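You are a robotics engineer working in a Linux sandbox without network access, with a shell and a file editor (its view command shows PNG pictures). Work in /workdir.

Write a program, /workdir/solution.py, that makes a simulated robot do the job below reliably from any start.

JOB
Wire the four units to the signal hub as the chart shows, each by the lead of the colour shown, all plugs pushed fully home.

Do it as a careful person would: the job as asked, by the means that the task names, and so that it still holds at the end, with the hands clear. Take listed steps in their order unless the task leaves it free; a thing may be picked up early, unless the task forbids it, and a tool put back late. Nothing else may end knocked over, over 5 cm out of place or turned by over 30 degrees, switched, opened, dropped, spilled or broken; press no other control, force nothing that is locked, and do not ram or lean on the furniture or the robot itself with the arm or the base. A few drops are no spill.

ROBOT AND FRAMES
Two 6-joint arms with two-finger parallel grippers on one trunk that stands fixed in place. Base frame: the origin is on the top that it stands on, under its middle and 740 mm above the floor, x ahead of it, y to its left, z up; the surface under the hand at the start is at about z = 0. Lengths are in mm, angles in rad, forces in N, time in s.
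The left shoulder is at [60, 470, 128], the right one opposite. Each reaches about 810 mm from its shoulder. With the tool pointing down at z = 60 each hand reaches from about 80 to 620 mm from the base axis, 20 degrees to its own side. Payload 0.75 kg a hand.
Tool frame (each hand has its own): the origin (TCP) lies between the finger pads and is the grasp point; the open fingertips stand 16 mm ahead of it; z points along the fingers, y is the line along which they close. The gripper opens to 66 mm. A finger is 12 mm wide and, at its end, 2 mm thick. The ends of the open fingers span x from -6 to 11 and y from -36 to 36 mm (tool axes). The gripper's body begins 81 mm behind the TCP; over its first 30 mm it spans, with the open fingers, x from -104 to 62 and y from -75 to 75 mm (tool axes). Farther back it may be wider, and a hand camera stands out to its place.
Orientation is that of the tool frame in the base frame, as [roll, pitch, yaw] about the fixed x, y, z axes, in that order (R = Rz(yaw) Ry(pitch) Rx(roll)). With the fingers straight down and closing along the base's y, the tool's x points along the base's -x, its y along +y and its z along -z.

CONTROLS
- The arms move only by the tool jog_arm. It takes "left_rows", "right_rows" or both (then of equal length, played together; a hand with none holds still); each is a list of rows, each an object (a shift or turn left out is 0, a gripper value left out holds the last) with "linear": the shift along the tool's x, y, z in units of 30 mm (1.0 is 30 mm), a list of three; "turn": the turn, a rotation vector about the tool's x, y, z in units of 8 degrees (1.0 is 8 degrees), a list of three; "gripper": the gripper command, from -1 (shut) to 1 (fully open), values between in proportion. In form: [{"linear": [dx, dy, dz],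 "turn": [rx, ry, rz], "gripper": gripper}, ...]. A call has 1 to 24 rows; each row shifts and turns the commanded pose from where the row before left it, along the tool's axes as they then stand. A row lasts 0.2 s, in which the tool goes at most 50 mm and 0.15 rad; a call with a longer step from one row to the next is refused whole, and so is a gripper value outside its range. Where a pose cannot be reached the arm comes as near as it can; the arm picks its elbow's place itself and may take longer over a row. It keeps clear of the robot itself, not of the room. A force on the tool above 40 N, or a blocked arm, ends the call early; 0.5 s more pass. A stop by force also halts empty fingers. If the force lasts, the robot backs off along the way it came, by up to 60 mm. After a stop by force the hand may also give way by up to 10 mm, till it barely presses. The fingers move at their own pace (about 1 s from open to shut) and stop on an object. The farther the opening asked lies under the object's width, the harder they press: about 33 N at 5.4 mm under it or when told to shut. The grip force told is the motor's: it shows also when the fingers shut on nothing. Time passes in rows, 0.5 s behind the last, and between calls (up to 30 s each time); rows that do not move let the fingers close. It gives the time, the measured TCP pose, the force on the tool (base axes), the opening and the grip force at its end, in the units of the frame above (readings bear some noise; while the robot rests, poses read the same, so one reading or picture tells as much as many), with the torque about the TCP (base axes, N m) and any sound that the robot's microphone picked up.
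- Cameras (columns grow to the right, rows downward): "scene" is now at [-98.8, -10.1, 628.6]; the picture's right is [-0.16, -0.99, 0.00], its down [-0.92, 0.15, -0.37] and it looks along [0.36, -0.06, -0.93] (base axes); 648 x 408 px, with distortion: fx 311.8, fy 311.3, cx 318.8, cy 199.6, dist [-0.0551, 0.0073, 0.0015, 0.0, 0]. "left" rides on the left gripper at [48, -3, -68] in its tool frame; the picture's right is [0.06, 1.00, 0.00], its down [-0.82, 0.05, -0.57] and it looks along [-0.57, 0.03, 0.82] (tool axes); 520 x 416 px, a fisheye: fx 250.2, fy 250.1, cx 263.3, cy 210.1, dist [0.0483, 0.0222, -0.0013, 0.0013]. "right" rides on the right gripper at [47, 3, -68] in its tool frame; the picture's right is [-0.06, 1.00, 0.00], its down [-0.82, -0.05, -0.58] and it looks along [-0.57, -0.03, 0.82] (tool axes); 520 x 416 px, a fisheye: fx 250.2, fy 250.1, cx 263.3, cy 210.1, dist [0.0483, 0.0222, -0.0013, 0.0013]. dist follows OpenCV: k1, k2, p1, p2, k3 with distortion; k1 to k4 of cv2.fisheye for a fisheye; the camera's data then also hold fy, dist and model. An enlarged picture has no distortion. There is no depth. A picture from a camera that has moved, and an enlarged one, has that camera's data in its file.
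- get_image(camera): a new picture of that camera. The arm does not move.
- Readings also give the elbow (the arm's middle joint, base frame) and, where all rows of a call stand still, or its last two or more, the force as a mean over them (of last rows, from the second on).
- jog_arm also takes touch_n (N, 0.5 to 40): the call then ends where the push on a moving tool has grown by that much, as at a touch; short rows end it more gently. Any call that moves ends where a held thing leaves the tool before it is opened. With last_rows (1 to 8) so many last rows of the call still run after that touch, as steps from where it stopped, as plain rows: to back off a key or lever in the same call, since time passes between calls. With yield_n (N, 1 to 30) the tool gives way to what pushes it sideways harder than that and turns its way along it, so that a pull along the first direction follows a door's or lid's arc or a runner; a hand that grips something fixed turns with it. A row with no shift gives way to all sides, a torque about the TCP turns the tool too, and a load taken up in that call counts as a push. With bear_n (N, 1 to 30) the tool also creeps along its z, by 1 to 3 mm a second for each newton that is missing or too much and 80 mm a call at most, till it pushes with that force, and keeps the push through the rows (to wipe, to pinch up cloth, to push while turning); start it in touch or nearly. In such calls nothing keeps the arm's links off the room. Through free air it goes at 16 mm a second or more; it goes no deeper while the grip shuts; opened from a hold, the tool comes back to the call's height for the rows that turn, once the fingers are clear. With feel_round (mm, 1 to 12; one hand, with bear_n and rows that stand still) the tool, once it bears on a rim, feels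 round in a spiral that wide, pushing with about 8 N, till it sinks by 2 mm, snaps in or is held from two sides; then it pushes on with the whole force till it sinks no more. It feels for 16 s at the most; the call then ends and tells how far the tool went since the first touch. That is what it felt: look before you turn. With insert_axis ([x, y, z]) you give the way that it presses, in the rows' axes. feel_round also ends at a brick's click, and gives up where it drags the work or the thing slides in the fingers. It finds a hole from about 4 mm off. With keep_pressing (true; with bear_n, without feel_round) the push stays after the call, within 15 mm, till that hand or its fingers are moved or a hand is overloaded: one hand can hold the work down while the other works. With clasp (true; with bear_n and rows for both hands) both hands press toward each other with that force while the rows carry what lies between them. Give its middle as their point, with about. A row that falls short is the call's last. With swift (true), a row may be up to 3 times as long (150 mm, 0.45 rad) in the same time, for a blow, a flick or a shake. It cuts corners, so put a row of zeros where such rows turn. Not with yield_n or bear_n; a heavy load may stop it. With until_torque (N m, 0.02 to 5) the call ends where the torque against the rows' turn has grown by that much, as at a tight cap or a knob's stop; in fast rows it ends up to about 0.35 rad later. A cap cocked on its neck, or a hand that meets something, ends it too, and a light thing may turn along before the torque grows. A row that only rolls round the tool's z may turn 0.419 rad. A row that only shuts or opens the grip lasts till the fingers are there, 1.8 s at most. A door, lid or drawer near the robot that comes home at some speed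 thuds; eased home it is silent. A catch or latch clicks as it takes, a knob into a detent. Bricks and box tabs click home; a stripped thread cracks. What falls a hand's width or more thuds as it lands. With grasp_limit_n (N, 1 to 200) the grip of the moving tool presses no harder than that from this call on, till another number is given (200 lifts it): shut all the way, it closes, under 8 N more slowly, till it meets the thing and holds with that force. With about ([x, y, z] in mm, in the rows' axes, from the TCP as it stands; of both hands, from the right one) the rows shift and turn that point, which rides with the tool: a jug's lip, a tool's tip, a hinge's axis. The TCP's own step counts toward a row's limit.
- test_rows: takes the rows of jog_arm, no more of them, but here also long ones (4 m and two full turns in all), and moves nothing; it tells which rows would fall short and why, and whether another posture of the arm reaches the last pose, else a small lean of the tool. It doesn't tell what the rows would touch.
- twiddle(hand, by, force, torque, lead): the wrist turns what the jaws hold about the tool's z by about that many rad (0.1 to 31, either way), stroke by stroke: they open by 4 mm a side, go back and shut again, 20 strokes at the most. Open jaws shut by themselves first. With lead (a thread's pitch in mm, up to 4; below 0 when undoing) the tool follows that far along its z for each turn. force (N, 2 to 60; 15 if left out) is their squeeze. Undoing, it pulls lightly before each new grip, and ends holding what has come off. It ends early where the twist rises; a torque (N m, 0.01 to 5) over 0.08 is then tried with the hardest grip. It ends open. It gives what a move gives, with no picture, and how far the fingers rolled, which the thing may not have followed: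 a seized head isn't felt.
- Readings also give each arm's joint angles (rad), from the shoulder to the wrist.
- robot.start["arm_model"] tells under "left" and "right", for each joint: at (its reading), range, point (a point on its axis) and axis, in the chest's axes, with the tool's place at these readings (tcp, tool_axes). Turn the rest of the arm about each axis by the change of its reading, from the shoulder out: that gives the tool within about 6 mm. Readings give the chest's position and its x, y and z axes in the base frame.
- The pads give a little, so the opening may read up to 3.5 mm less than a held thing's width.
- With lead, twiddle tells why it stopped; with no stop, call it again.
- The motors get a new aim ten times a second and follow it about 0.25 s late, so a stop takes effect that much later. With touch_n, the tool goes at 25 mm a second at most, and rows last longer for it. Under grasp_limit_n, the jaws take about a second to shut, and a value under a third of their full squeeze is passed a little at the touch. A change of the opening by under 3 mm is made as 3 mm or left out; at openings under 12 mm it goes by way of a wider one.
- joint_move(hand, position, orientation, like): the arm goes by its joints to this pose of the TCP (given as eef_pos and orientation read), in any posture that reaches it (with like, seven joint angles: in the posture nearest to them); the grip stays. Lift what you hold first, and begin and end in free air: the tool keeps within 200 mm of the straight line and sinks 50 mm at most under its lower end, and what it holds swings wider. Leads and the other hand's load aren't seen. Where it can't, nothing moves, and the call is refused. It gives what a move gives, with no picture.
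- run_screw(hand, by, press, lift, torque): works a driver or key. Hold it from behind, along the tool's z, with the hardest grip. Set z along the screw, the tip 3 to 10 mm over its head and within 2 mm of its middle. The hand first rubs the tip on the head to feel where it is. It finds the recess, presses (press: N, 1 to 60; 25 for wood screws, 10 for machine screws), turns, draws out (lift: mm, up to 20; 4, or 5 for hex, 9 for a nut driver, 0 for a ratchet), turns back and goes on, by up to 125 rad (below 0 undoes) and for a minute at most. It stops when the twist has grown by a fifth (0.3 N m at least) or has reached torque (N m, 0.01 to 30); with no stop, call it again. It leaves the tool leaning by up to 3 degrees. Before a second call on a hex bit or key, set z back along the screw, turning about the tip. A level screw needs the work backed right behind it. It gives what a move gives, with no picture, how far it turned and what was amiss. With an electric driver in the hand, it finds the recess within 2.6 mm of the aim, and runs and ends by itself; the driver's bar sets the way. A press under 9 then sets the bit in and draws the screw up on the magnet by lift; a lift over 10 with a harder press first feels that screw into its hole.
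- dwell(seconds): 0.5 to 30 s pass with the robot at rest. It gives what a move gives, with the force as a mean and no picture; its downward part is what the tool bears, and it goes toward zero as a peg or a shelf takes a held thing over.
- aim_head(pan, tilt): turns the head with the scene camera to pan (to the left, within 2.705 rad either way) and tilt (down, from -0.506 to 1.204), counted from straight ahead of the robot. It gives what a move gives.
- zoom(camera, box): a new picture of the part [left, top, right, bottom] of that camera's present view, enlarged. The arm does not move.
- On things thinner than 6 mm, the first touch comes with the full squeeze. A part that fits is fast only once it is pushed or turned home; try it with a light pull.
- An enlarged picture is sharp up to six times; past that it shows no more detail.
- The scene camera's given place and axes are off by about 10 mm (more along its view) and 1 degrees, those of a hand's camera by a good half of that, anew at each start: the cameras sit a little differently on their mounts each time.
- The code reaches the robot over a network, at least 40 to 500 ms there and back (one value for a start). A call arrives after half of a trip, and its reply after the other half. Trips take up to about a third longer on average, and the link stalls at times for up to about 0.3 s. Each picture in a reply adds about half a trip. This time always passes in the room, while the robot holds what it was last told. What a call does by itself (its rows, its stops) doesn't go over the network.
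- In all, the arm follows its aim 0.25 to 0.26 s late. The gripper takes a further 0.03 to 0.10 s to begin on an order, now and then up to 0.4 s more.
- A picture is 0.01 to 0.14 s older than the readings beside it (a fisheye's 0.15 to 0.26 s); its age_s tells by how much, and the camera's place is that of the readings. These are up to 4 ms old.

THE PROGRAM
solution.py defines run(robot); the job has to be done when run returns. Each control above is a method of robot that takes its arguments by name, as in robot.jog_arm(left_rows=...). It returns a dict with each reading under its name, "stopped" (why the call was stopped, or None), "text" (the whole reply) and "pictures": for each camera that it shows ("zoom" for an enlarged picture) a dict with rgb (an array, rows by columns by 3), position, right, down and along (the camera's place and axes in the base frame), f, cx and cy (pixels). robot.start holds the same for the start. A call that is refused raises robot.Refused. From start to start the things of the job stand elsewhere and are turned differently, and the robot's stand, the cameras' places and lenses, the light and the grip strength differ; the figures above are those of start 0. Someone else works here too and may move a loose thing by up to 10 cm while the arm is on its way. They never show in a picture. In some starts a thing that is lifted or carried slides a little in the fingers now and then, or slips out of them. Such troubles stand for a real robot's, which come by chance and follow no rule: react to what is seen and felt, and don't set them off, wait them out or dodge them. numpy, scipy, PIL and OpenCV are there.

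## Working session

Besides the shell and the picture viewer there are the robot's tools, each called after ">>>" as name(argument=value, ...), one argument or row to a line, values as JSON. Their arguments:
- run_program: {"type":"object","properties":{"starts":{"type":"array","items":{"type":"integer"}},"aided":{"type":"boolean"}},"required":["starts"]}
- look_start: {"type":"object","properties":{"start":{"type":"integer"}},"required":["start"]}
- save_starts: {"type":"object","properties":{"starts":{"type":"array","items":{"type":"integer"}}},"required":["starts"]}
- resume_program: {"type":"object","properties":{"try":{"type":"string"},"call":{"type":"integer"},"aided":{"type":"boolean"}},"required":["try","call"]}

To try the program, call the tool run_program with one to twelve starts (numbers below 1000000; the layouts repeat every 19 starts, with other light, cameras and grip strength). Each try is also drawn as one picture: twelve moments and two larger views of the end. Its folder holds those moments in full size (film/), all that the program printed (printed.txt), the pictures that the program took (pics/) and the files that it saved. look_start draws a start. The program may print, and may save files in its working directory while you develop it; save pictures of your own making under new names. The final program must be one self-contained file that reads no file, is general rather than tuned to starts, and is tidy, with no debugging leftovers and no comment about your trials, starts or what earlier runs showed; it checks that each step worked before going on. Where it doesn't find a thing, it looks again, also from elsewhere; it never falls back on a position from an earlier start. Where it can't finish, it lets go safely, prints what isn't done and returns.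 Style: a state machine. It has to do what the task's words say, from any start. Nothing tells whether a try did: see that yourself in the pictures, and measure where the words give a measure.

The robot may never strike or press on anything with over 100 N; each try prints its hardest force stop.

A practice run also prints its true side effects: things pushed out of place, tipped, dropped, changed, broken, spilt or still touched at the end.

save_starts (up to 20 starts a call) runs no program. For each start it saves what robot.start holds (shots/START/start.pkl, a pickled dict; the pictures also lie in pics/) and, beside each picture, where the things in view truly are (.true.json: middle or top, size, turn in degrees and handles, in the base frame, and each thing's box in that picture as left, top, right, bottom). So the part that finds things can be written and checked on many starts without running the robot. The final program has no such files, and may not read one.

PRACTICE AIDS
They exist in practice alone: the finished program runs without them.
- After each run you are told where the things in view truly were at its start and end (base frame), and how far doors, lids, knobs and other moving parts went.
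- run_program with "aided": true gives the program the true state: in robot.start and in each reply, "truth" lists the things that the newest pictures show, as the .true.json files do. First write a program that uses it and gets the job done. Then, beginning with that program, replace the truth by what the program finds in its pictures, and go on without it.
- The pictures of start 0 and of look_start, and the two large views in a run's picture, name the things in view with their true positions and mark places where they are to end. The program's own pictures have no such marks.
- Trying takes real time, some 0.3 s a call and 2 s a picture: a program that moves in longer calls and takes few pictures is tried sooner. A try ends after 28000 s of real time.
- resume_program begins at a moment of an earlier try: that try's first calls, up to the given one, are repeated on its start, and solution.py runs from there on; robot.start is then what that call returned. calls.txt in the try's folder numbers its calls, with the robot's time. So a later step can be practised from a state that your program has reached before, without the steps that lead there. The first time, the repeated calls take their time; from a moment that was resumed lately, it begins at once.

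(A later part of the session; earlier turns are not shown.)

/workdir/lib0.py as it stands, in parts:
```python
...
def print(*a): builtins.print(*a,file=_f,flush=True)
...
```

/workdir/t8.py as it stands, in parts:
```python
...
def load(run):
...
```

```bash
cd /workdir; cat > tmp/d6.py <<'EOF'
import pickle,numpy as np,cv2
R=[]
for s in range(1000,1100):
    st=pickle.load(open(f'shots/{s}/start.pkl','rb')); row=[s]
    for c in ('scene','left','right'):
        im=st['pictures'][c]['rgb'].astype(np.float32); h,w=im.shape[:2]; m=im[h//8:h*5//8,w//4:w*3//4].reshape(-1,3)
        p=m[m.min(1)>np.percentile(m.min(1),60)]; wh=np.median(p,0)
        g=im.mean(2)[h//8:h*5//8,w//4:w*3//4]; noise=np.median(np.abs(g-cv2.GaussianBlur(g,(0,0),1.5)))/wh.mean()*100
        row+=[wh.mean(),wh[0]/wh[2],wh[1]/np.sqrt(wh[0]*wh[2]),noise]
    R.append(row)
R=np.array(R); names=[c+'_'+k for c in 'SLR' for k in('bright','r/b','g','noise')]
for i,n in enumerate(names):
    o=np.argsort(R[:,i+1]); print(n,'low',[(int(R[j,0]),round(R[j,i+1].item(),2)) for j in o[:3]],'med',round(np.median(R[:,i+1]).item(),2),'high',[(int(R[j,0]),round(R[j,i+1].item(),2)) for j in o[-3:]])
EOF
python3 tmp/d6.py
```

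```text
S_bright low [(1049, 108.0), (1048, 108.67), (1035, 109.33)] med 135.33 high [(1033, 168.0), (1097, 170.67), (1052, 172.0)]
S_r/b low [(1089, 0.91), (1007, 0.93), (1061, 0.96)] med 1.08 high [(1058, 1.27), (1054, 1.28), (1087, 1.53)]
S_g low [(1077, 1.0), (1000, 1.0), (1068, 1.0)] med 1.03 high [(1062, 1.05), (1060, 1.06), (1011, 1.07)]
S_noise low [(1034, 0.59), (1040, 0.74), (1097, 0.76)] med 1.26 high [(1025, 2.08), (1096, 2.11), (1049, 2.45)]
L_bright low [(1088, 102.0), (1058, 106.0), (1035, 107.33)] med 134.17 high [(1042, 181.0), (1026, 184.0), (1033, 194.0)]
L_r/b low [(1053, 0.91), (1039, 0.93), (1061, 0.97)] med 1.09 high [(1094, 1.24), (1080, 1.24), (1045, 1.28)]
L_g low [(1092, 0.99), (1020, 0.99), (1012, 1.0)] med 1.03 high [(1067, 1.05), (1062, 1.05), (1065, 1.06)]
L_noise low [(1062, 0.45), (1005, 0.45), (1084, 0.46)] med 0.85 high [(1095, 1.47), (1086, 1.58), (1088, 1.72)]
R_bright low [(1058, 108.33), (1004, 109.33), (1096, 109.33)] med 138.67 high [(1052, 182.33), (1007, 187.67), (1026, 190.67)]
R_r/b low [(1033, 0.92), (1061, 0.92), (1021, 0.93)] med 1.09 high [(1034, 1.26), (1014, 1.26), (1045, 1.29)]
R_g low [(1092, 0.99), (1077, 0.99), (1007, 1.0)] med 1.03 high [(1040, 1.06), (1065, 1.06), (1058, 1.08)]
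R_noise low [(1029, 0.45), (1050, 0.46), (1020, 0.53)] med 0.87 high [(1024, 1.47), (1082, 1.5), (1035, 1.52)]
```

>>> run_program(
  starts=[1049,1087,1089,1033,1026,1088,1058,1045,1035,1061,1052,1054],
)

```text
start 1049: the program ran to its end; ended at 958 s after 699 calls; force stops 0; side effects: none; picture: runs/041_start1049/film.png
truly, at the start (base frame, mm): yellow jack lead middle [217.0, -237.0, 3.0]; yellow jack plug middle [178.0, -81.0, 8.0], turned 17.0 degrees; yellow jack plug middle [221.0, -76.0, 8.0], turned 12.0 degrees; red jack lead middle [201.0, 268.0, 3.0]; red jack plug middle [145.0, 116.0, 8.0], turned 164.0 degrees; red jack plug middle [188.0, 107.0, 8.0], turned -8.0 degrees; blue jack lead middle [346.0, -210.0, 3.0]; blue jack plug middle [278.0, -68.0, 8.0], turned -158.0 degrees; blue jack plug middle [318.0, -50.0, 8.0], turned -166.0 degrees; green jack lead middle [311.0, 272.0, 3.0]; green jack plug middle [297.0, 112.0, 8.0], turned 171.0 degrees; green jack plug middle [342.0, 114.0, 8.0], turned 6.0 degrees; wiring chart middle [596.0, 15.0, 133.0], turned -89.0 degrees
truly, at the end (base frame, mm): yellow jack lead middle [286.0, 184.0, 18.0]; yellow jack plug middle [398.0, 43.0, 34.0], turned -90.0 degrees; yellow jack plug middle [398.0, 355.0, 34.0], turned -90.0 degrees; red jack lead middle [257.0, 89.0, 13.0]; red jack plug middle [398.0, -49.0, 34.0], turned 91.0 degrees; red jack plug middle [398.0, 225.0, 34.0], turned 93.0 degrees; blue jack lead middle [279.0, -48.0, 16.0]; blue jack plug middle [398.0, -185.0, 34.0], turned 86.0 degrees; blue jack plug middle [398.0, 89.0, 34.0], turned 89.0 degrees; green jack lead middle [264.0, -158.0, 13.0]; green jack plug middle [398.0, -315.0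, 34.0], turned 91.0 degrees; green jack plug middle [398.0, -3.0, 34.0], turned 94.0 degrees; output hub middle [300.0, 625.0, 25.0], turned -90.0 degrees; large bearing middle [215.0, 670.0, 5.0], turned 180.0 degrees; lobed disc middle [300.0, 726.0, 9.0], turned -73.0 degrees; three-armed cover middle [421.0, 680.0, 9.0], turned -90.0 degrees
All plugs are home.

start 1087: the program ran to its end; ended at 901 s after 708 calls; force stops 0; side effects: none; picture: runs/041_start1087/film.png
truly, at the start (base frame, mm): yellow jack lead middle [217.0, -237.0, 3.0]; yellow jack plug middle [178.0, -81.0, 8.0], turned 17.0 degrees; yellow jack plug middle [221.0, -76.0, 8.0], turned 12.0 degrees; red jack lead middle [201.0, 268.0, 3.0]; red jack plug middle [145.0, 116.0, 8.0], turned 164.0 degrees; red jack plug middle [188.0, 107.0, 8.0], turned -8.0 degrees; blue jack lead middle [346.0, -210.0, 3.0]; blue jack plug middle [278.0, -68.0, 8.0], turned -158.0 degrees; blue jack plug middle [318.0, -50.0, 8.0], turned -166.0 degrees; green jack lead middle [311.0, 272.0, 3.0]; green jack plug middle [297.0, 112.0, 8.0], turned 171.0 degrees; green jack plug middle [342.0, 114.0, 8.0], turned 6.0 degrees; wiring chart middle [596.0, 15.0, 133.0], turned -89.0 degrees
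truly, at the end (base frame, mm): yellow jack lead middle [282.0, 195.0, 13.0]; yellow jack plug middle [398.0, 43.0, 34.0], turned -88.0 degrees; yellow jack plug middle [398.0, 355.0, 34.0], turned 90.0 degrees; red jack lead middle [257.0, 88.0, 14.0]; red jack plug middle [398.0, -49.0, 34.0], turned -55.0 degrees; red jack plug middle [398.0, 225.0, 34.0], turned -94.0 degrees; blue jack lead middle [278.0, -48.0, 15.0]; blue jack plug middle [398.0, -185.0, 34.0], turned 84.0 degrees; blue jack plug middle [398.0, 89.0, 34.0], turned -21.0 degrees; green jack lead middle [264.0, -159.0, 13.0]; green jack plug middle [398.0, -315.0, 34.0], turned 91.0 degrees; green jack plug middle [398.0, -3.0, 34.0], turned 92.0 degrees; output hub middle [300.0, 625.0, 25.0], turned -90.0 degrees; large bearing middle [215.0, 670.0, 5.0], turned 180.0 degrees; lobed disc middle [300.0, 726.0, 9.0], turned -73.0 degrees; three-armed cover middle [421.0, 680.0, 9.0], turned -90.0 degrees
All plugs are home.

start 1089: the program ran to its end; ended at 1047 s after 724 calls; force stops 0; side effects: none; picture: runs/041_start1089/film.png
truly, at the start (base frame, mm): yellow jack lead middle [195.0, -246.0, 3.0]; yellow jack plug middle [174.0, -87.0, 8.0], turned 10.0 degrees; yellow jack plug middle [218.0, -87.0, 8.0], turned 5.0 degrees; red jack lead middle [154.0, 167.0, 3.0]; red jack plug middle [127.0, 8.0, 8.0], turned 175.0 degrees; red jack plug middle [171.0, 7.0, 8.0], turned 3.0 degrees; blue jack lead middle [312.0, -181.0, 3.0]; blue jack plug middle [275.0, -24.0, 8.0], turned 180.0 degrees; blue jack plug middle [318.0, -20.0, 8.0], turned 163.0 degrees; green jack lead middle [280.0, 307.0, 3.0]; green jack plug middle [256.0, 148.0, 8.0],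 turned 168.0 degrees; green jack plug middle [300.0, 148.0, 8.0], turned 2.0 degrees; wiring chart middle [613.0, 20.0, 133.0], turned -91.0 degrees
truly, at the end (base frame, mm): yellow jack lead middle [264.0, 198.0, 13.0]; yellow jack plug middle [398.0, 355.0, 34.0], turned 89.0 degrees; yellow jack plug middle [398.0, 43.0, 34.0], turned -89.0 degrees; red jack lead middle [275.0, 89.0, 18.0]; red jack plug middle [398.0, 225.0, 34.0], turned -91.0 degrees; red jack plug middle [398.0, -49.0, 34.0], turned -93.0 degrees; blue jack lead middle [257.0, -49.0, 14.0]; blue jack plug middle [398.0, 89.0, 34.0], turned 89.0 degrees; blue jack plug middle [398.0, -185.0, 34.0], turned -89.0 degrees; green jack lead middle [362.0, -131.0, 22.0]; green jack plug middle [398.0, -3.0, 34.0], turned -90.0 degrees; green jack plug middle [398.0, -315.0, 34.0], turned -91.0 degrees; output hub middle [300.0, 625.0, 25.0], turned -90.0 degrees; large bearing middle [215.0, 670.0, 5.0], turned 180.0 degrees; three-armed cover middle [421.0, 680.0, 9.0], turned -90.0 degrees; lobed disc middle [300.0, 726.0, 9.0], turned -73.0 degrees
All plugs are home.

start 1033: the program ran to its end; ended at 1487 s after 999 calls; force stops 0; side effects: none; picture: runs/041_start1033/film.png
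truly, at the start (base frame, mm): yellow jack lead middle [155.0, -175.0, 3.0]; yellow jack plug middle [103.0, -23.0, 8.0], turned 21.0 degrees; yellow jack plug middle [146.0, -14.0, 8.0], turned 16.0 degrees; red jack lead middle [188.0, 242.0, 5.0]; red jack plug middle [108.0, 101.0, 7.0], turned 157.0 degrees; red jack plug middle [146.0, 88.0, 7.0], turned 157.0 degrees; blue jack lead middle [308.0, -225.0, 3.0]; blue jack plug middle [236.0, -87.0, 8.0], turned -153.0 degrees; blue jack plug middle [274.0, -66.0, 8.0], turned -166.0 degrees; green jack lead middle [228.0, 241.0, 5.0]; green jack plug middle [248.0, 79.0, 7.0], turned 7.0 degrees; green jack plug middle [287.0, 94.0, 7.0], turned 13.0 degrees; wiring chart middle [552.0, 47.0, 133.0], turned -89.0 degrees
truly, at the end (base frame, mm): yellow jack lead middle [260.0, 195.0, 20.0]; yellow jack plug middle [348.0, 355.0, 34.0], turned 92.0 degrees; yellow jack plug middle [348.0, 43.0, 34.0], turned 89.0 degrees; red jack lead middle [272.0, 106.0, 25.0]; red jack plug middle [348.0, 225.0, 34.0], turned -90.0 degrees; red jack plug middle [348.0, -49.0, 34.0], turned 90.0 degrees; blue jack lead middle [261.0, -33.0, 46.0]; blue jack plug middle [348.0, 89.0, 34.0], turned 117.0 degrees; blue jack plug middle [348.0, -185.0, 34.0], turned 80.0 degrees; green jack lead middle [293.0, -118.0, 31.0]; green jack plug middle [348.0, -3.0, 34.0], turned 90.0 degrees; green jack plug middle [348.0, -315.0, 34.0], turned 91.0 degrees; output hub middle [250.0, 625.0, 25.0], turned -90.0 degrees; large bearing middle [165.0, 670.0, 5.0], turned 180.0 degrees; three-armed cover middle [371.0, 680.0, 9.0], turned -90.0 degrees; lobed disc middle [250.0, 726.0, 9.0], turned -73.0 degrees
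All plugs are home.

start 1026: the program ran to its end; ended at 1807 s after 1166 calls; force stops 0; side effects: none; picture: runs/041_start1026/film.png
truly, at the start (base frame, mm): yellow jack lead middle [112.0, -227.0, 3.0]; yellow jack plug middle [92.0, -68.0, 8.0], turned 9.0 degrees; yellow jack plug middle [136.0, -68.0, 8.0], turned 4.0 degrees; red jack lead middle [109.0, 231.0, 3.0]; red jack plug middle [73.0, 74.0, 8.0], turned 171.0 degrees; red jack plug middle [117.0, 70.0, 8.0], turned -1.0 degrees; blue jack lead middle [272.0, -205.0, 3.0]; blue jack plug middle [218.0, -61.0, 8.0], turned -158.0 degrees; blue jack plug middle [258.0, -42.0, 8.0], turned 175.0 degrees; green jack lead middle [183.0, 240.0, 3.0]; green jack plug middle [170.0, 80.0, 8.0], turned 171.0 degrees; green jack plug middle [214.0, 82.0, 8.0], turned 6.0 degrees; wiring chart middle [496.0, -45.0, 133.0], turned -87.0 degrees
truly, at the end (base frame, mm): yellow jack lead middle [245.0, 177.0, 23.0]; yellow jack plug middle [298.0, 43.0, 34.0], turned -90.0 degrees; yellow jack plug middle [298.0, 355.0, 34.0], turned 90.0 degrees; red jack lead middle [157.0, 90.0, 14.0]; red jack plug middle [298.0, -49.0, 34.0], turned -88.0 degrees; red jack plug middle [298.0, 225.0, 34.0], turned 92.0 degrees; blue jack lead middle [220.0, -23.0, 27.0]; blue jack plug middle [298.0, -185.0, 34.0], turned 21.0 degrees; blue jack plug middle [298.0, 89.0, 34.0], turned 87.0 degrees; green jack lead middle [254.0, -129.0, 37.0]; green jack plug middle [298.0, -3.0, 34.0], turned 90.0 degrees; green jack plug middle [298.0, -315.0, 34.0], turned 95.0 degrees; output hub middle [200.0, 625.0, 25.0], turned -90.0 degrees; three-armed cover middle [321.0, 680.0, 9.0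], turned -90.0 degrees; large bearing middle [115.0, 670.0, 5.0], turned 180.0 degrees; lobed disc middle [200.0, 726.0, 9.0], turned -73.0 degrees
All plugs are home.

start 1088: the program ran to its end; ended at 899 s after 639 calls; force stops 0; side effects: none; picture: runs/041_start1088/film.png
truly, at the start (base frame, mm): yellow jack lead middle [66.0, -170.0, 3.0]; yellow jack plug middle [96.0, -12.0, 8.0], turned -8.0 degrees; yellow jack plug middle [138.0, -26.0, 8.0], turned -14.0 degrees; red jack lead middle [34.0, 245.0, 3.0]; red jack plug middle [91.0, 94.0, 8.0], turned -155.0 degrees; red jack plug middle [130.0, 115.0, 8.0], turned 33.0 degrees; blue jack lead middle [195.0, -185.0, 3.0]; blue jack plug middle [205.0, -25.0, 8.0], turned 163.0 degrees; blue jack plug middle [248.0, -34.0, 8.0], turned 146.0 degrees; green jack lead middle [309.0, 346.0, 3.0]; green jack plug middle [273.0, 192.0, 8.0], turned 164.0 degrees; green jack plug middle [317.0, 184.0, 8.0], turned -10.0 degrees; wiring chart middle [558.0, -85.0, 133.0], turned -93.0 degrees
truly, at the end (base frame, mm): yellow jack lead middle [268.0, 184.0, 21.0]; yellow jack plug middle [348.0, 43.0, 34.0], turned -88.0 degrees; yellow jack plug middle [348.0, 355.0, 34.0], turned -89.0 degrees; red jack lead middle [207.0, 90.0, 14.0]; red jack plug middle [348.0, -49.0, 34.0], turned -91.0 degrees; red jack plug middle [348.0, 225.0, 34.0], turned -92.0 degrees; blue jack lead middle [231.0, -52.0, 16.0]; blue jack plug middle [348.0, -185.0, 34.0], turned -89.0 degrees; blue jack plug middle [348.0, 89.0, 34.0], turned 90.0 degrees; green jack lead middle [213.0, -151.0, 14.0]; green jack plug middle [348.0, -315.0, 34.0], turned -92.0 degrees; green jack plug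 middle [348.0, -3.0, 34.0], turned 92.0 degrees; output hub middle [250.0, 625.0, 25.0], turned -90.0 degrees; large bearing middle [165.0, 670.0, 5.0], turned 180.0 degrees; three-armed cover middle [371.0, 680.0, 9.0], turned -90.0 degrees; lobed disc middle [250.0, 726.0, 9.0], turned -73.0 degrees
All plugs are home.

start 1058: the program ran to its end; ended at 996 s after 798 calls; force stops 0; side effects: none; picture: runs/041_start1058/film.png
truly, at the start (base frame, mm): yellow jack lead middle [189.0, -164.0, 3.0]; yellow jack plug middle [145.0, -10.0, 8.0], turned 18.0 degrees; yellow jack plug middle [188.0, -4.0, 8.0], turned 13.0 degrees; red jack lead middle [219.0, 274.0, 3.0]; red jack plug middle [191.0, 115.0, 8.0], turned 174.0 degrees; red jack plug middle [235.0, 113.0, 8.0], turned 2.0 degrees; blue jack lead middle [329.0, -172.0, 3.0]; blue jack plug middle [247.0, -34.0, 8.0], turned -163.0 degrees; blue jack plug middle [287.0, -16.0, 8.0], turned -179.0 degrees; green jack lead middle [364.0, 316.0, 3.0]; green jack plug middle [289.0, 187.0, 8.0], turned 131.0 degrees; green jack plug middle [324.0, 159.0, 8.0], turned -37.0 degrees; wiring chart middle [615.0, -54.0, 133.0], turned -88.0 degrees
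truly, at the end (base frame, mm): yellow jack lead middle [265.0, 192.0, 18.0]; yellow jack plug middle [398.0, 355.0, 34.0], turned -89.0 degrees; yellow jack plug middle [398.0, 43.0, 34.0], turned 91.0 degrees; red jack lead middle [268.0, 101.0, 15.0]; red jack plug middle [398.0, -49.0, 34.0], turned -92.0 degrees; red jack plug middle [398.0, 225.0, 34.0], turned -93.0 degrees; blue jack lead middle [306.0, -13.0, 27.0]; blue jack plug middle [398.0, 89.0, 34.0], turned -80.0 degrees; blue jack plug middle [398.0, -185.0, 34.0], turned 88.0 degrees; green jack lead middle [342.0, -97.0, 36.0]; green jack plug middle [398.0, -315.0, 34.0], turned -91.0 degrees; green jack plug middle [398.0, -3.0, 34.0], turned 98.0 degrees; output hub middle [300.0, 625.0, 25.0], turned -90.0 degrees; large bearing middle [215.0, 670.0, 5.0], turned 180.0 degrees; lobed disc middle [300.0, 726.0, 9.0], turned -73.0 degrees; three-armed cover middle [421.0, 680.0, 9.0], turned -90.0 degrees
All plugs are home.

start 1045: the program ran to its end; ended at 1280 s after 762 calls; force stops 1, the hardest at 40 N; side effects: none; picture: runs/041_start1045/film.png
truly, at the start (base frame, mm): yellow jack lead middle [112.0, -227.0, 3.0]; yellow jack plug middle [92.0, -68.0, 8.0], turned 9.0 degrees; yellow jack plug middle [136.0, -68.0, 8.0], turned 4.0 degrees; red jack lead middle [109.0, 231.0, 3.0]; red jack plug middle [73.0, 74.0, 8.0], turned 171.0 degrees; red jack plug middle [117.0, 70.0, 8.0], turned -1.0 degrees; blue jack lead middle [272.0, -205.0, 3.0]; blue jack plug middle [218.0, -61.0, 8.0], turned -158.0 degrees; blue jack plug middle [258.0, -42.0, 8.0], turned 175.0 degrees; green jack lead middle [183.0, 240.0, 3.0]; green jack plug middle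 [170.0, 80.0, 8.0], turned 171.0 degrees; green jack plug middle [214.0, 82.0, 8.0], turned 6.0 degrees; wiring chart middle [496.0, -45.0, 133.0], turned -87.0 degrees
truly, at the end (base frame, mm): yellow jack lead middle [186.0, 200.0, 18.0]; yellow jack plug middle [298.0, 43.0, 34.0], turned -91.0 degrees; yellow jack plug middle [298.0, 355.0, 34.0], turned -88.0 degrees; red jack lead middle [156.0, 94.0, 14.0]; red jack plug middle [298.0, -49.0, 34.0], turned -92.0 degrees; red jack plug middle [298.0, 225.0, 34.0], turned 91.0 degrees; blue jack lead middle [180.0, -52.0, 14.0]; blue jack plug middle [298.0, -185.0, 34.0], turned -66.0 degrees; blue jack plug middle [298.0, 89.0, 34.0], turned 88.0 degrees; green jack lead middle [262.0, -102.0, 24.0]; green jack plug middle [298.0, -3.0, 34.0], turned 85.0 degrees; green jack plug middle [298.0, -315.0, 34.0], turned 91.0 degrees; output hub middle [200.0, 625.0, 25.0], turned -90.0 degrees; three-armed cover middle [321.0, 680.0, 9.0], turned -90.0 degrees; large bearing middle [115.0, 670.0, 5.0], turned 180.0 degrees; lobed disc middle [200.0, 726.0, 9.0], turned -73.0 degrees
All plugs are home.

start 1035: the program ran to its end; ended at 3495 s after 2022 calls; force stops 0; side effects: tr yellow lead a is still touched; picture: runs/041_start1035/film.png
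truly, at the start (base frame, mm): yellow jack lead middle [213.0, -311.0, 3.0]; yellow jack plug middle [199.0, -150.0, 8.0], turned 8.0 degrees; yellow jack plug middle [243.0, -153.0, 8.0], turned 2.0 degrees; red jack lead middle [245.0, 230.0, 3.0]; red jack plug middle [176.0, 85.0, 8.0], turned 159.0 degrees; red jack plug middle [218.0, 71.0, 8.0], turned -13.0 degrees; blue jack lead middle [313.0, -206.0, 3.0]; blue jack plug middle [247.0, -59.0, 8.0], turned -170.0 degrees; blue jack plug middle [290.0, -47.0, 8.0], turned 174.0 degrees; green jack lead middle [352.0, 228.0, 3.0]; green jack plug middle [304.0, 74.0, 8.0], turned 159.0 degrees; green jack plug middle [348.0, 67.0, 8.0], turned -6.0 degrees; wiring chart middle [600.0, 34.0, 133.0], turned -90.0 degrees
truly, at the end (base frame, mm): yellow jack lead middle [346.0, 110.0, 33.0]; yellow jack plug middle [394.0, -7.0, 34.0], turned -90.0 degrees; yellow jack plug middle [398.0, 305.0, 34.0], turned -89.0 degrees; red jack lead middle [256.0, 38.0, 16.0]; red jack plug middle [398.0, -99.0, 34.0], turned 102.0 degrees; red jack plug middle [398.0, 175.0, 34.0], turned 93.0 degrees; blue jack lead middle [270.0, -93.0, 26.0]; blue jack plug middle [398.0, -235.0, 34.0], turned 90.0 degrees; blue jack plug middle [398.0, 39.0, 34.0], turned -92.0 degrees; green jack lead middle [264.0, -205.0, 14.0]; green jack plug middle [398.0, -365.0, 34.0], turned -91.0 degrees; green jack plug middle [398.0, -53.0, 34.0], turned 91.0 degrees; wiring chart middle [600.0, 34.0, 133.0], turned -90.0 degrees; output hub middle [300.0, 575.0, 25.0], turned -90.0 degrees; large bearing middle [215.0, 620.0, 5.0], turned 180.0 degrees; lobed disc middle [300.0, 676.0, 9.0], turned -73.0 degrees
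and}_rows": rows[first:first + 24]}, **options))
              ~~~~~~~~~~~~~~~~~~^^^^^^^^^^^^^^^^^^^^^^^^^^^^^^^^^^^^^^^^^^^^^^^^^^^^^^^^^^^^
  File "solution.py", line 1869, in g
    if _calls[0] > 2200 or time.time() - _t0 > 1500: raise _Enough('call budget used up')
                                                     ^^^^^^^^^^^^^^^^^^^^^^^^^^^^^^^^^^^^
<run_path>._Enough: call budget used up

start 1061: the program ran to its end; ended at 895 s after 679 calls; force stops 0; side effects: none; picture: runs/041_start1061/film.png
truly, at the start (base frame, mm): yellow jack lead middle [137.0, -176.0, 3.0]; yellow jack plug middle [107.0, -14.0, 8.0], turned 30.0 degrees; yellow jack plug middle [151.0, -19.0, 8.0], turned 10.0 degrees; red jack lead middle [224.0, 314.0, 3.0]; red jack plug middle [128.0, 185.0, 8.0], turned 147.0 degrees; red jack plug middle [166.0, 164.0, 8.0], turned -25.0 degrees; blue jack lead middle [212.0, -278.0, 3.0]; blue jack plug middle [224.0, -121.0, 8.0], turned 164.0 degrees; blue jack plug middle [266.0, -123.0, 8.0], turned -5.0 degrees; green jack lead middle [303.0, 201.0, 3.0]; green jack plug middle [256.0, 47.0, 8.0], turned 159.0 degrees; green jack plug middle [300.0, 40.0, 8.0], turned -6.0 degrees; wiring chart middle [560.0, 0.0, 133.0], turned -89.0 degrees
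truly, at the end (base frame, mm): yellow jack lead middle [273.0, 170.0, 21.0]; yellow jack plug middle [348.0, 43.0, 34.0], turned -90.0 degrees; yellow jack plug middle [348.0, 355.0, 34.0], turned -88.0 degrees; red jack lead middle [206.0, 89.0, 15.0]; red jack plug middle [348.0, -49.0, 34.0], turned -87.0 degrees; red jack plug middle [348.0, 225.0, 34.0], turned 113.0 degrees; blue jack lead middle [210.0, -50.0, 11.0]; blue jack plug middle [348.0, 89.0, 34.0], turned 89.0 degrees; blue jack plug middle [348.0, -185.0, 34.0], turned 87.0 degrees; green jack lead middle [215.0, -157.0, 14.0]; green jack plug middle [348.0, -315.0, 34.0], turned 92.0 degrees; green jack plug middle [348.0, -3.0, 34.0], turned -81.0 degrees; output hub middle [250.0, 625.0, 25.0], turned -90.0 degrees; large bearing middle [165.0, 670.0, 5.0], turned 180.0 degrees; three-armed cover middle [371.0, 680.0, 9.0], turned -90.0 degrees; lobed disc middle [250.0, 726.0, 9.0], turned -73.0 degrees
All plugs are home.

start 1052: the program ran to its end; ended at 1242 s after 909 calls; force stops 0; side effects: none; picture: runs/041_start1052/film.png
truly, at the start (base frame, mm): yellow jack lead middle [155.0, -175.0, 3.0]; yellow jack plug middle [103.0, -23.0, 8.0], turned 21.0 degrees; yellow jack plug middle [146.0, -14.0, 8.0], turned 16.0 degrees; red jack lead middle [188.0, 242.0, 5.0]; red jack plug middle [108.0, 101.0, 7.0], turned 157.0 degrees; red jack plug middle [146.0, 88.0, 7.0], turned 157.0 degrees; blue jack lead middle [309.0, -225.0, 3.0]; blue jack plug middle [236.0, -87.0, 8.0], turned -153.0 degrees; blue jack plug middle [274.0, -65.0, 8.0], turned -166.0 degrees; green jack lead middle [227.0, 241.0, 5.0]; green jack plug middle [248.0, 80.0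, 7.0], turned 7.0 degrees; green jack plug middle [287.0, 95.0, 7.0], turned 13.0 degrees; wiring chart middle [552.0, 48.0, 133.0], turned -89.0 degrees
truly, at the end (base frame, mm): yellow jack lead middle [253.0, 163.0, 26.0]; yellow jack plug middle [348.0, 43.0, 34.0], turned -90.0 degrees; yellow jack plug middle [348.0, 355.0, 34.0], turned -89.0 degrees; red jack lead middle [211.0, 105.0, 15.0]; red jack plug middle [348.0, -49.0, 34.0], turned -92.0 degrees; red jack plug middle [348.0, 225.0, 34.0], turned 93.0 degrees; blue jack lead middle [247.0, 2.0, 26.0]; blue jack plug middle [348.0, 89.0, 34.0], turned 73.0 degrees; blue jack plug middle [348.0, -185.0, 34.0], turned -85.0 degrees; green jack lead middle [213.0, -157.0, 13.0]; green jack plug middle [348.0, -315.0, 34.0], turned -92.0 degrees; green jack plug middle [348.0, -3.0, 34.0], turned 94.0 degrees; output hub middle [250.0, 625.0, 25.0], turned -90.0 degrees; large bearing middle [165.0, 670.0, 5.0], turned 180.0 degrees; three-armed cover middle [371.0, 680.0, 9.0], turned -90.0 degrees; lobed disc middle [250.0, 726.0, 9.0], turned -73.0 degrees
All plugs are home.

start 1054: the program ran to its end; ended at 1196 s after 770 calls; force stops 0; side effects: none; picture: runs/041_start1054/film.png
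truly, at the start (base frame, mm): yellow jack lead middle [213.0, -311.0, 3.0]; yellow jack plug middle [199.0, -150.0, 8.0], turned 8.0 degrees; yellow jack plug middle [243.0, -153.0, 8.0], turned 2.0 degrees; red jack lead middle [245.0, 230.0, 3.0]; red jack plug middle [176.0, 85.0, 8.0], turned 159.0 degrees; red jack plug middle [218.0, 71.0, 8.0], turned -13.0 degrees; blue jack lead middle [313.0, -206.0, 3.0]; blue jack plug middle [247.0, -59.0, 8.0], turned -170.0 degrees; blue jack plug middle [290.0, -47.0, 8.0], turned 174.0 degrees; green jack lead middle [352.0, 228.0, 3.0]; green jack plug middle [304.0, 74.0, 8.0], turned 159.0 degrees; green jack plug middle [348.0, 67.0, 8.0], turned -6.0 degrees; wiring chart middle [600.0, 34.0, 133.0], turned -90.0 degrees
truly, at the end (base frame, mm): yellow jack lead middle [322.0, 150.0, 22.0]; yellow jack plug middle [398.0, -7.0, 34.0], turned 90.0 degrees; yellow jack plug middle [398.0, 305.0, 34.0], turned -89.0 degrees; red jack lead middle [256.0, 39.0, 14.0]; red jack plug middle [398.0, -99.0, 34.0], turned -92.0 degrees; red jack plug middle [398.0, 175.0, 34.0], turned 96.0 degrees; blue jack lead middle [315.0, -140.0, 17.0]; blue jack plug middle [398.0, -235.0, 34.0], turned 89.0 degrees; blue jack plug middle [398.0, 39.0, 34.0], turned -89.0 degrees; green jack lead middle [325.0, -182.0, 18.0]; green jack plug middle [398.0, -53.0, 34.0], turned -91.0 degrees; green jack plug middle [398.0, -365.0, 34.0], turned 90.0 degrees; output hub middle [300.0, 575.0, 25.0], turned -90.0 degrees; large bearing middle [215.0, 620.0, 5.0], turned 180.0 degrees; lobed disc middle [300.0, 676.0, 9.0], turned -73.0 degrees; three-armed cover middle [421.0, 630.0, 9.0], turned -90.0 degrees
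All plugs are home.
```

```bash
cd /workdir && ls && wc -l src/*.py && ls runs 2>/dev/null | tail -20
```

```text
a1.py
a2.py
a3.py
a4.py
build.py
cam.py
dev.py
devhead.py
ed.py
exp_grasp.py
exp_hole.py
exp_lib.py
kin.py
lib0.py
maps.py
mkexp.py
mont.py
out.txt
pics
plot.py
plugfit.py
pushes.py
raw.py
runs
shots
show.py
solution.py
src
src_bak1
src_bak2
src_bak3
src_bak4
src_bak5
src_bak6
src_bak7
start0
summ.py
t1.py
t10.py
t11.py
t12.py
t13.py
t14.py
t15.py
t16.py
t17.py
t18.py
t19.py
t2.py
t3.py
t4.py
t5.py
t6.py
t7.py
t8.py
t9.py
tmp
x1.py
x2.py
x3.py
x4.py
x5.py
   36 src/a_head.py
  141 src/b_geom.py
  192 src/c_rig.py
  332 src/d_plug.py
  286 src/e_arm.py
  130 src/f_cal.py
  248 src/g_plan.py
  139 src/h_job.py
  340 src/i_steps.py
 1844 total
035_start62
035_start65
035_start66
035_start68
035_start69
035_start72
035_start74
035_start75
041_start1026
041_start1033
041_start1035
041_start1045
041_start1049
041_start1052
041_start1054
041_start1058
041_start1061
041_start1087
041_start1088
041_start1089
```

```bash
cd /workdir && cat src/i_steps.py
```

```text
    def check_sockets(self, strip):
        """The plugs that are in sockets, by socket; those that have come loose are struck off."""
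        depths = {socket: strip.depth_in(self.rig.sockets[socket], self.rig.inward, self.wanted[socket])
                  for socket in self.entered if socket in self.home or self.pressed[socket] <= MOST_PRESSES}
        log("ROUND", self.rounds, "home", sorted(self.home), depths)  # dev
        self.entered = {socket for socket, depth in depths.items() if depth is not None}
        for socket in self.home & self.entered:
            self.home_depth.setdefault(socket, max(depths[socket], PIN_LENGTH - 4.0))
        self.home = {socket for socket in self.home & self.entered if depths[socket] > self.home_depth[socket] - 3.0}
        sockets, inward = self.rig.sockets, self.rig.inward
        return {socket: Plug(self.wanted[socket], sockets[socket] + (depths[socket] - TIP_AHEAD) * inward, inward)
                for socket in self.entered}

    def plan_on(self, table, seated, open_sockets, spare=0):
        """A planner for the free plugs on a map, with some spare finds of each colour."""
        known = [plug.centre for plug in seated.values()]
        plugs = [plug for colour, sockets in open_sockets.items() if sockets
                 for plug in table.plugs(colour, known)[:len(sockets) + spare]]
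        plugs = [next((other for other in self.turned[::-1] if other.overlaps(plug)), plug) for plug in plugs]
        return Planner(self.arms, self.rig, table, plugs, seated, self.misses)

    def choose(self):
        """Look at the table and decide what to do next."""
        self.rounds += 1
        self.task = None
        checkpoint(self)  # dev
        table, strip = self.map_table()
        keep("map", table.rgb)  # dev
        seated = self.check_sockets(strip)
        if len(self.home) == len(self.wanted) or self.rounds > MOST_ROUNDS:
            return None
        open_sockets = {colour: [socket for socket in sorted(self.wanted, reverse=True)
                                 if self.wanted[socket] == colour and socket not in self.entered] for colour in HUES}
        self.planner = self.plan_on(table, seated, open_sockets)
        for socket in self.entered - self.home:
            self.task = Task(self.planner.taker(socket), seated[socket], socket=socket)
            self.pressed[socket] += 1
            return self.press if self.pressed[socket] <= MOST_PRESSES else self.unplug
        colours = self.planner.lead_order(open_sockets)
        if all(plug.colour != colours[0] for plug in self.planner.plugs):
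            second_look = self.plan_on(self.search_table(), seated, open_sockets)
            self.planner.plugs += [plug for plug in second_look.plugs if plug.colour == colours[0]]
        self.task = self.next_task(colours, open_sockets, strip)
        if self.task is None:
            self.planner = self.plan_on(self.search_table(), seated, open_sockets, spare=2)
            self.task = self.next_task(colours, open_sockets, strip)
        if self.task is None:
            print("No plug that is left can be taken.")
            return None
        log("TASK", self.task.arm.hand, self.task.plug, self.task.grasp, self.task.socket, self.task.spot)  # dev
        return self.pick

    def next_task(self, colours, open_sockets, strip):
        """Clear the socket. Take a plug by its handle; if that is buried or was missed twice, by its cable first."""
        for colour in colours:
            socket = open_sockets[colour][0]
            task = self.planner.off_socket(strip, socket) if self.swept[socket] < MOST_SWEEPS else None
            self.swept[socket] += task is not None
            log("SWEEP", socket, task is not None)  # dev
            if task is None and self.fumbles[colour] < 2:
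                task = self.planner.by_handle(colour, socket, 4.0)
            task = task or self.planner.by_cable(colour, socket) or self.planner.by_handle(colour, socket, np.inf)
            if task is not None:
                return task
        return None

    def see_lying(self, guess):
        """Where a plug that is not held really is, and whether a cable lies across its pin."""
        view = self.task.arm.look(guess.surface(-40.0, TIP_AHEAD, 18.0))
        keep("lying", view, guess)  # dev
        plug = fit_plug(view, guess)
        if plug is None:
            raise Setback(f"the {guess.colour} plug does not show where it was seen")
        if not boot_behind(view, plug):
            self.turned.append(Plug(plug.colour, guess.centre, direction(yaw_of(-plug.axis))))
            raise Setback(f"the {guess.colour} plug points the other way")
        log("lying", plug.centre, np.degrees(yaw_of(plug.axis)), np.degrees(plug.axis[2]), "moved", plug.centre - guess.centre)  # dev
        return plug, pin_covered(view, plug)

    def check_grip(self):
        width = self.task.arm.width
        if not (EMPTY_GRIP < width < 6.5 if self.task.by_cable else 11.5 < width < 14.7):
            raise Setback(f"the fingers are {width} mm apart and do not hold what they should")

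    def see_held(self, also=np.zeros((0, 3))):
        """Measure anew how the plug lies in the fingers; gives the picture."""
        arm, task = self.task.arm, self.task
        view = arm.look(np.vstack([task.held.carried(arm.pose).surface(-28.0, TIP_AHEAD + 4, 13.0), also]))
        keep("held", view, task.held.carried(arm.pose))  # dev
        self.check_grip()
        plug = fit_plug(view, task.held.carried(arm.pose), held=True)
        task.measured = plug is not None
        if task.measured:
            held = plug.carried(arm.pose.inverse())
            log("held", held.centre, held.tip, np.degrees(np.arcsin(held.axis[2])))  # dev
            if np.linalg.norm(np.cross(held.centre - HOLD, held.axis)) > 11.0 or abs(held.axis[1]) > 0.2:
                raise Setback("another plug has come along between the fingers")
            if not boot_behind(view, plug):
                raise Setback("the plug is held the wrong way round")
            task.held = held
        return view

    def see_free(self, also=np.zeros((0, 3))):
        """The same, and make sure that no cable has come along."""
        view = self.see_held(also)
        plug = self.task.held.carried(self.task.arm.pose)
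        if handle_covered(view, plug) or (self.task.measured and pin_covered(view, plug)):
            raise Snag("a cable rides on the plug")
        return view

    def hover(self, pose):
        """Come down from above to a pose in free air."""
        arm = self.task.arm
        arm.move(arm.within_reach(pose.shifted(100 * UP)), arm.within_reach(pose))

    def pick(self):
        """Take hold of a plug or its cable, draw it out from under other cables, and lift it."""
        task = self.task
        arm, grasp, plug = task.arm, task.grasp, task.plug
        arm.grip(grasp.opening)
        self.hover(grasp.pose(plug).shifted(45 * UP - 12 * plug.axis))
        covered = task.by_cable or self.planner.cable_ahead(plug)
        if not task.by_cable:
            plug, _ = self.see_lying(plug)
            arm.settle(grasp.pose(plug).shifted(20 * UP), 2.0, tries=4)
            plug, crossed = self.see_lying(plug)
            covered = covered or crossed
        pose = grasp.pose(plug)
        arm.settle(pose.shifted(10 * UP), 1.5, tries=5)
        arm.settle(pose, [2.0, 2.0, 1.0], tries=4)
        arm.grip(0.0)
        log("grip", arm.width, covered)  # dev
        self.check_grip()
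        task.held = grasp.held(plug.colour)
        self.turned.clear()
        if task.by_cable:
            self.fumbles[plug.colour] = 0
        if covered:
            back = self.planner.room_behind(task, pose, 60.0)
            pose = arm.within_reach(pose.shifted(8 * UP - back * task.plug.axis))
            arm.creep(pose)
        arm.creep(arm.within_reach(pose.shifted(60 * UP)))
        task.lifted = arm.pose
        if not task.by_cable:
            self.see_free()
        return self.lay_down if task.socket is None else self.insert

    def carry(self, pose):
        """Take what is held out to the open strip between the pole and the rig, then to a pose."""
        arm = self.task.arm
        place = self.rig.local(arm.pose.p)[0]
        shift = np.clip(place, 140.0 - self.rig.p[0], -110.0) - place
        detour = [arm.within_reach(arm.pose.shifted(shift * self.rig.inward))] if abs(shift) > 10 else []
        arm.creep(*detour, arm.within_reach(pose))
        self.check_grip()

    def lay_down(self):
        """Put the plug on its spot."""
        task = self.task

        def over_spot(height):
            lying = above_table(pose_putting(task.held, task.spot.tip, task.spot.axis), 2 * HANDLE_RADIUS)
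            return task.arm.within_reach(lying.shifted(height * UP))

        self.carry(over_spot(60.0))
        if not task.by_cable:
            self.see_held()
        task.arm.settle(over_spot(15.0), 3.0, tries=3)
        task.arm.settle(over_spot(0.5), [4.0, 4.0, 1.5], tries=3)
        return self.withdraw

    def insert(self):
        """Bring the pin into its socket by sight, then push the plug home."""
        arm, task, inward = self.task.arm, self.task, self.rig.inward
        socket = self.rig.sockets[task.socket]

        def at(depth, height=0.0):
            return pose_putting(task.held, socket + depth * inward + height * UP, inward)

        self.carry(at(-65.0, 40.0))
        self.see_free()
        if not task.measured:
            raise Setback("the held plug cannot be made out")
        if arm.joints_for(at(PIN_LENGTH + 8.0)) is None or self.planner.clearance(at(PIN_LENGTH - 4.0), 15.0) < 2.0:
            raise Setback("the plug lies badly in the fingers")
        arm.creep(at(-34.0, 25.0))
        for _ in range(4):
            arm.settle(at(-24.0, 5.0), 3.0, tries=2)
            stroke = Stroke(arm, at, inward)
            for gap in (16.0, 8.0):
                stroke.advance(-gap, 3.0)
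                view = self.see_free(ring(socket, inward, 9.0))
                keep("socket", view, socket, inward, task.held.carried(arm.pose))  # dev
                found = fit_socket(view, socket, inward, task.held.carried(arm.pose))
                log("socket moved", found is not None and (found - socket) @ self.rig.R)  # dev
                socket = socket if found is None else found - AIM_BELOW * UP
            if stroke.enter():
                self.see_held()
                plug = task.held.carried(arm.pose)
                mouth = plug.centre + plug.axis * ((socket - plug.centre) @ inward / (plug.axis @ inward))
                log("BIAS", arm.hand, task.plug.colour, task.socket, (mouth - socket) @ self.rig.R, np.degrees(plug.axis @ self.rig.R), stroke.depth)  # dev
                if np.linalg.norm(mouth - socket) < 3.0 and stroke.depth > 5.0:
                    socket = mouth
                    self.entered.add(task.socket)
                    self.pressed[task.socket] = 0
                    return self.seat(stroke)
            stroke.back_off()
            if not task.measured:
                break
        raise Setback("the pin does not find the socket")

    def seat(self, stroke):
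        if stroke.push_home():
            self.home.add(self.task.socket)
            self.misses.clear()
            self.fumbles.clear()
        return self.withdraw

    def take_seated(self, grasp):
        """Shut the fingers on a plug that is part way in; gives the tool's pose for each depth of the pin."""
        arm, inward = self.task.arm, self.rig.inward
        arm.grip(grasp.opening)
        self.hover(grasp.pose(self.task.plug).shifted(35 * UP - 10 * inward))
        plug, _ = self.see_lying(self.task.plug)
        arm.settle(grasp.pose(plug).shifted(15 * UP - 2 * inward), 1.5, tries=4)
        arm.settle(grasp.pose(plug), 1.2, tries=5)
        arm.grip(0.0)
        log("boot", arm.width)  # dev
        pose, start = arm.pose, (plug.tip - self.rig.sockets[self.task.socket]) @ inward
        return lambda depth: pose.shifted((depth - start) * inward)

    def press(self):
        """Push a plug that is part way in home, from behind its handle."""
        at = self.take_seated(Grasp(ahead=-25.5))
        return self.seat(Stroke(self.task.arm, at, self.rig.inward))

    def unplug(self):
        """Pull out a plug that will not go home and lay it down, to start afresh."""
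        task = self.task
        task.grasp = Grasp(ahead=-4.0)
        at = self.take_seated(task.grasp)
        self.check_grip()
        stroke = Stroke(task.arm, lambda out: at(-out), -self.rig.inward)
        stroke.drive(5.0)
        stroke.ease_off()
        if stroke.depth < 0.0:
            raise Setback("the plug does not come out")
        self.entered.discard(task.socket)
        task.held = task.grasp.held(task.plug.colour)
        return self.put_away

    def back_away(self):
        """Take the held plug away from the rig and off the table."""
        arm = self.task.arm
        back = min(-70.0 - self.rig.local(self.task.held.carried(arm.pose).tip)[0], 0.0) * self.rig.inward
        rise = max(70.0 - arm.pose.p[2], 0.0) * UP
        arm.creep(*(arm.within_reach(arm.pose.shifted(back + share * rise)) for share in (0.2, 1.0)))

    def put_away(self):
        """Find a spot for the held plug."""
        self.back_away()
        self.task.spot = self.planner.free_spot(self.task, self.task.arm)
        return self.set_down if self.task.spot is None else self.lay_down

    def put_back(self):
        """Return to where the plug was lifted, so that a cable that has caught on it goes slack."""
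        if np.linalg.norm(self.task.arm.pose.p - self.task.lifted.p) > 20.0:
            self.back_away()
            self.task.arm.creep(self.task.arm.within_reach(self.task.lifted))
        return self.set_down

    def set_down(self):
        """Lower what is held to the table where it is."""
        arm = self.task.arm
        if self.rig.local(arm.pose.p)[0] < -60.0:
            for height in (35.0, 18.0):
                arm.settle(arm.within_reach(arm.pose.shifted((height - arm.pose.point(HOLD)[2]) * UP)), 4.0, tries=3)
        return self.withdraw

    def clear(self, arm):
        """Let go, rise, and leave the head's view."""
        arm.grip(max(26.0, arm.width))
        if arm.pose.p[2] < 150.0:
            place = self.rig.local(arm.pose.p)[0]
            with contextlib.suppress(Setback):
                arm.creep(arm.within_reach(arm.pose.shifted(50 * UP - 8 * (place > -90) * self.rig.inward)))
            shift = np.clip(place, 140.0 - self.rig.p[0], -90.0) - place
            arm.creep(arm.within_reach(arm.pose.shifted(shift * self.rig.inward + 70 * UP)))
        self.park(arm)

    def withdraw(self):
        self.task.held = None
        self.clear(self.task.arm)
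        return self.choose

    def recover(self, snagged):
        """After a setback: put down what is held, clear the hand, and look afresh."""
        task = self.task
        if task is None:
            for arm in self.arms:
                self.clear(arm)
            return self.survey if self.planner is None else self.choose
        task.setbacks += 1
        if task.setbacks == 1:
            self.misses.append(task)
            self.fumbles[task.plug.colour] = 1 if task.by_cable else self.fumbles[task.plug.colour] + 1 + snagged
        if task.held is None or task.arm.width < EMPTY_GRIP or task.socket in self.entered or task.setbacks > 2:
            return self.withdraw
        if task.setbacks == 1 and snagged and task.lifted is not None:
            return self.put_back
        return self.put_away if task.setbacks == 1 and task.spot is None and not snagged else self.set_down

    def finish(self):
        """Leave both hands empty and clear, and tell how the job stands."""
        if self.task is not None and self.task.held is not None and self.task.socket not in self.entered:
            with contextlib.suppress(Setback, self.robot.Refused):
                self.set_down()
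        for arm in self.arms:
            with contextlib.suppress(Setback, self.robot.Refused):
                self.clear(arm)
        missing = [f"the {colour} lead's {'hub' if socket < 4 else 'unit'} end"
                   for socket, colour in self.wanted.items() if socket not in self.home]
        print("All plugs are home." if self.home and not missing else f"Not done: {', '.join(missing) or 'any plug'}.")


def run(robot):
    job = Job(robot)
    state, setbacks = job.survey, 0
    state = resume(job) or state  # dev
    while state is not None and setbacks < MOST_SETBACKS:
        try:
            log("STATE", getattr(state, "__name__", "recover"))  # dev
            state = state()
        except (Setback, robot.Refused) as setback:
            print(f"Setback: {setback}.")  # final
            log("SETBACK", setback)  # dev
            state = functools.partial(job.recover, isinstance(setback, Snag))
            setbacks += 1
    job.finish()
```

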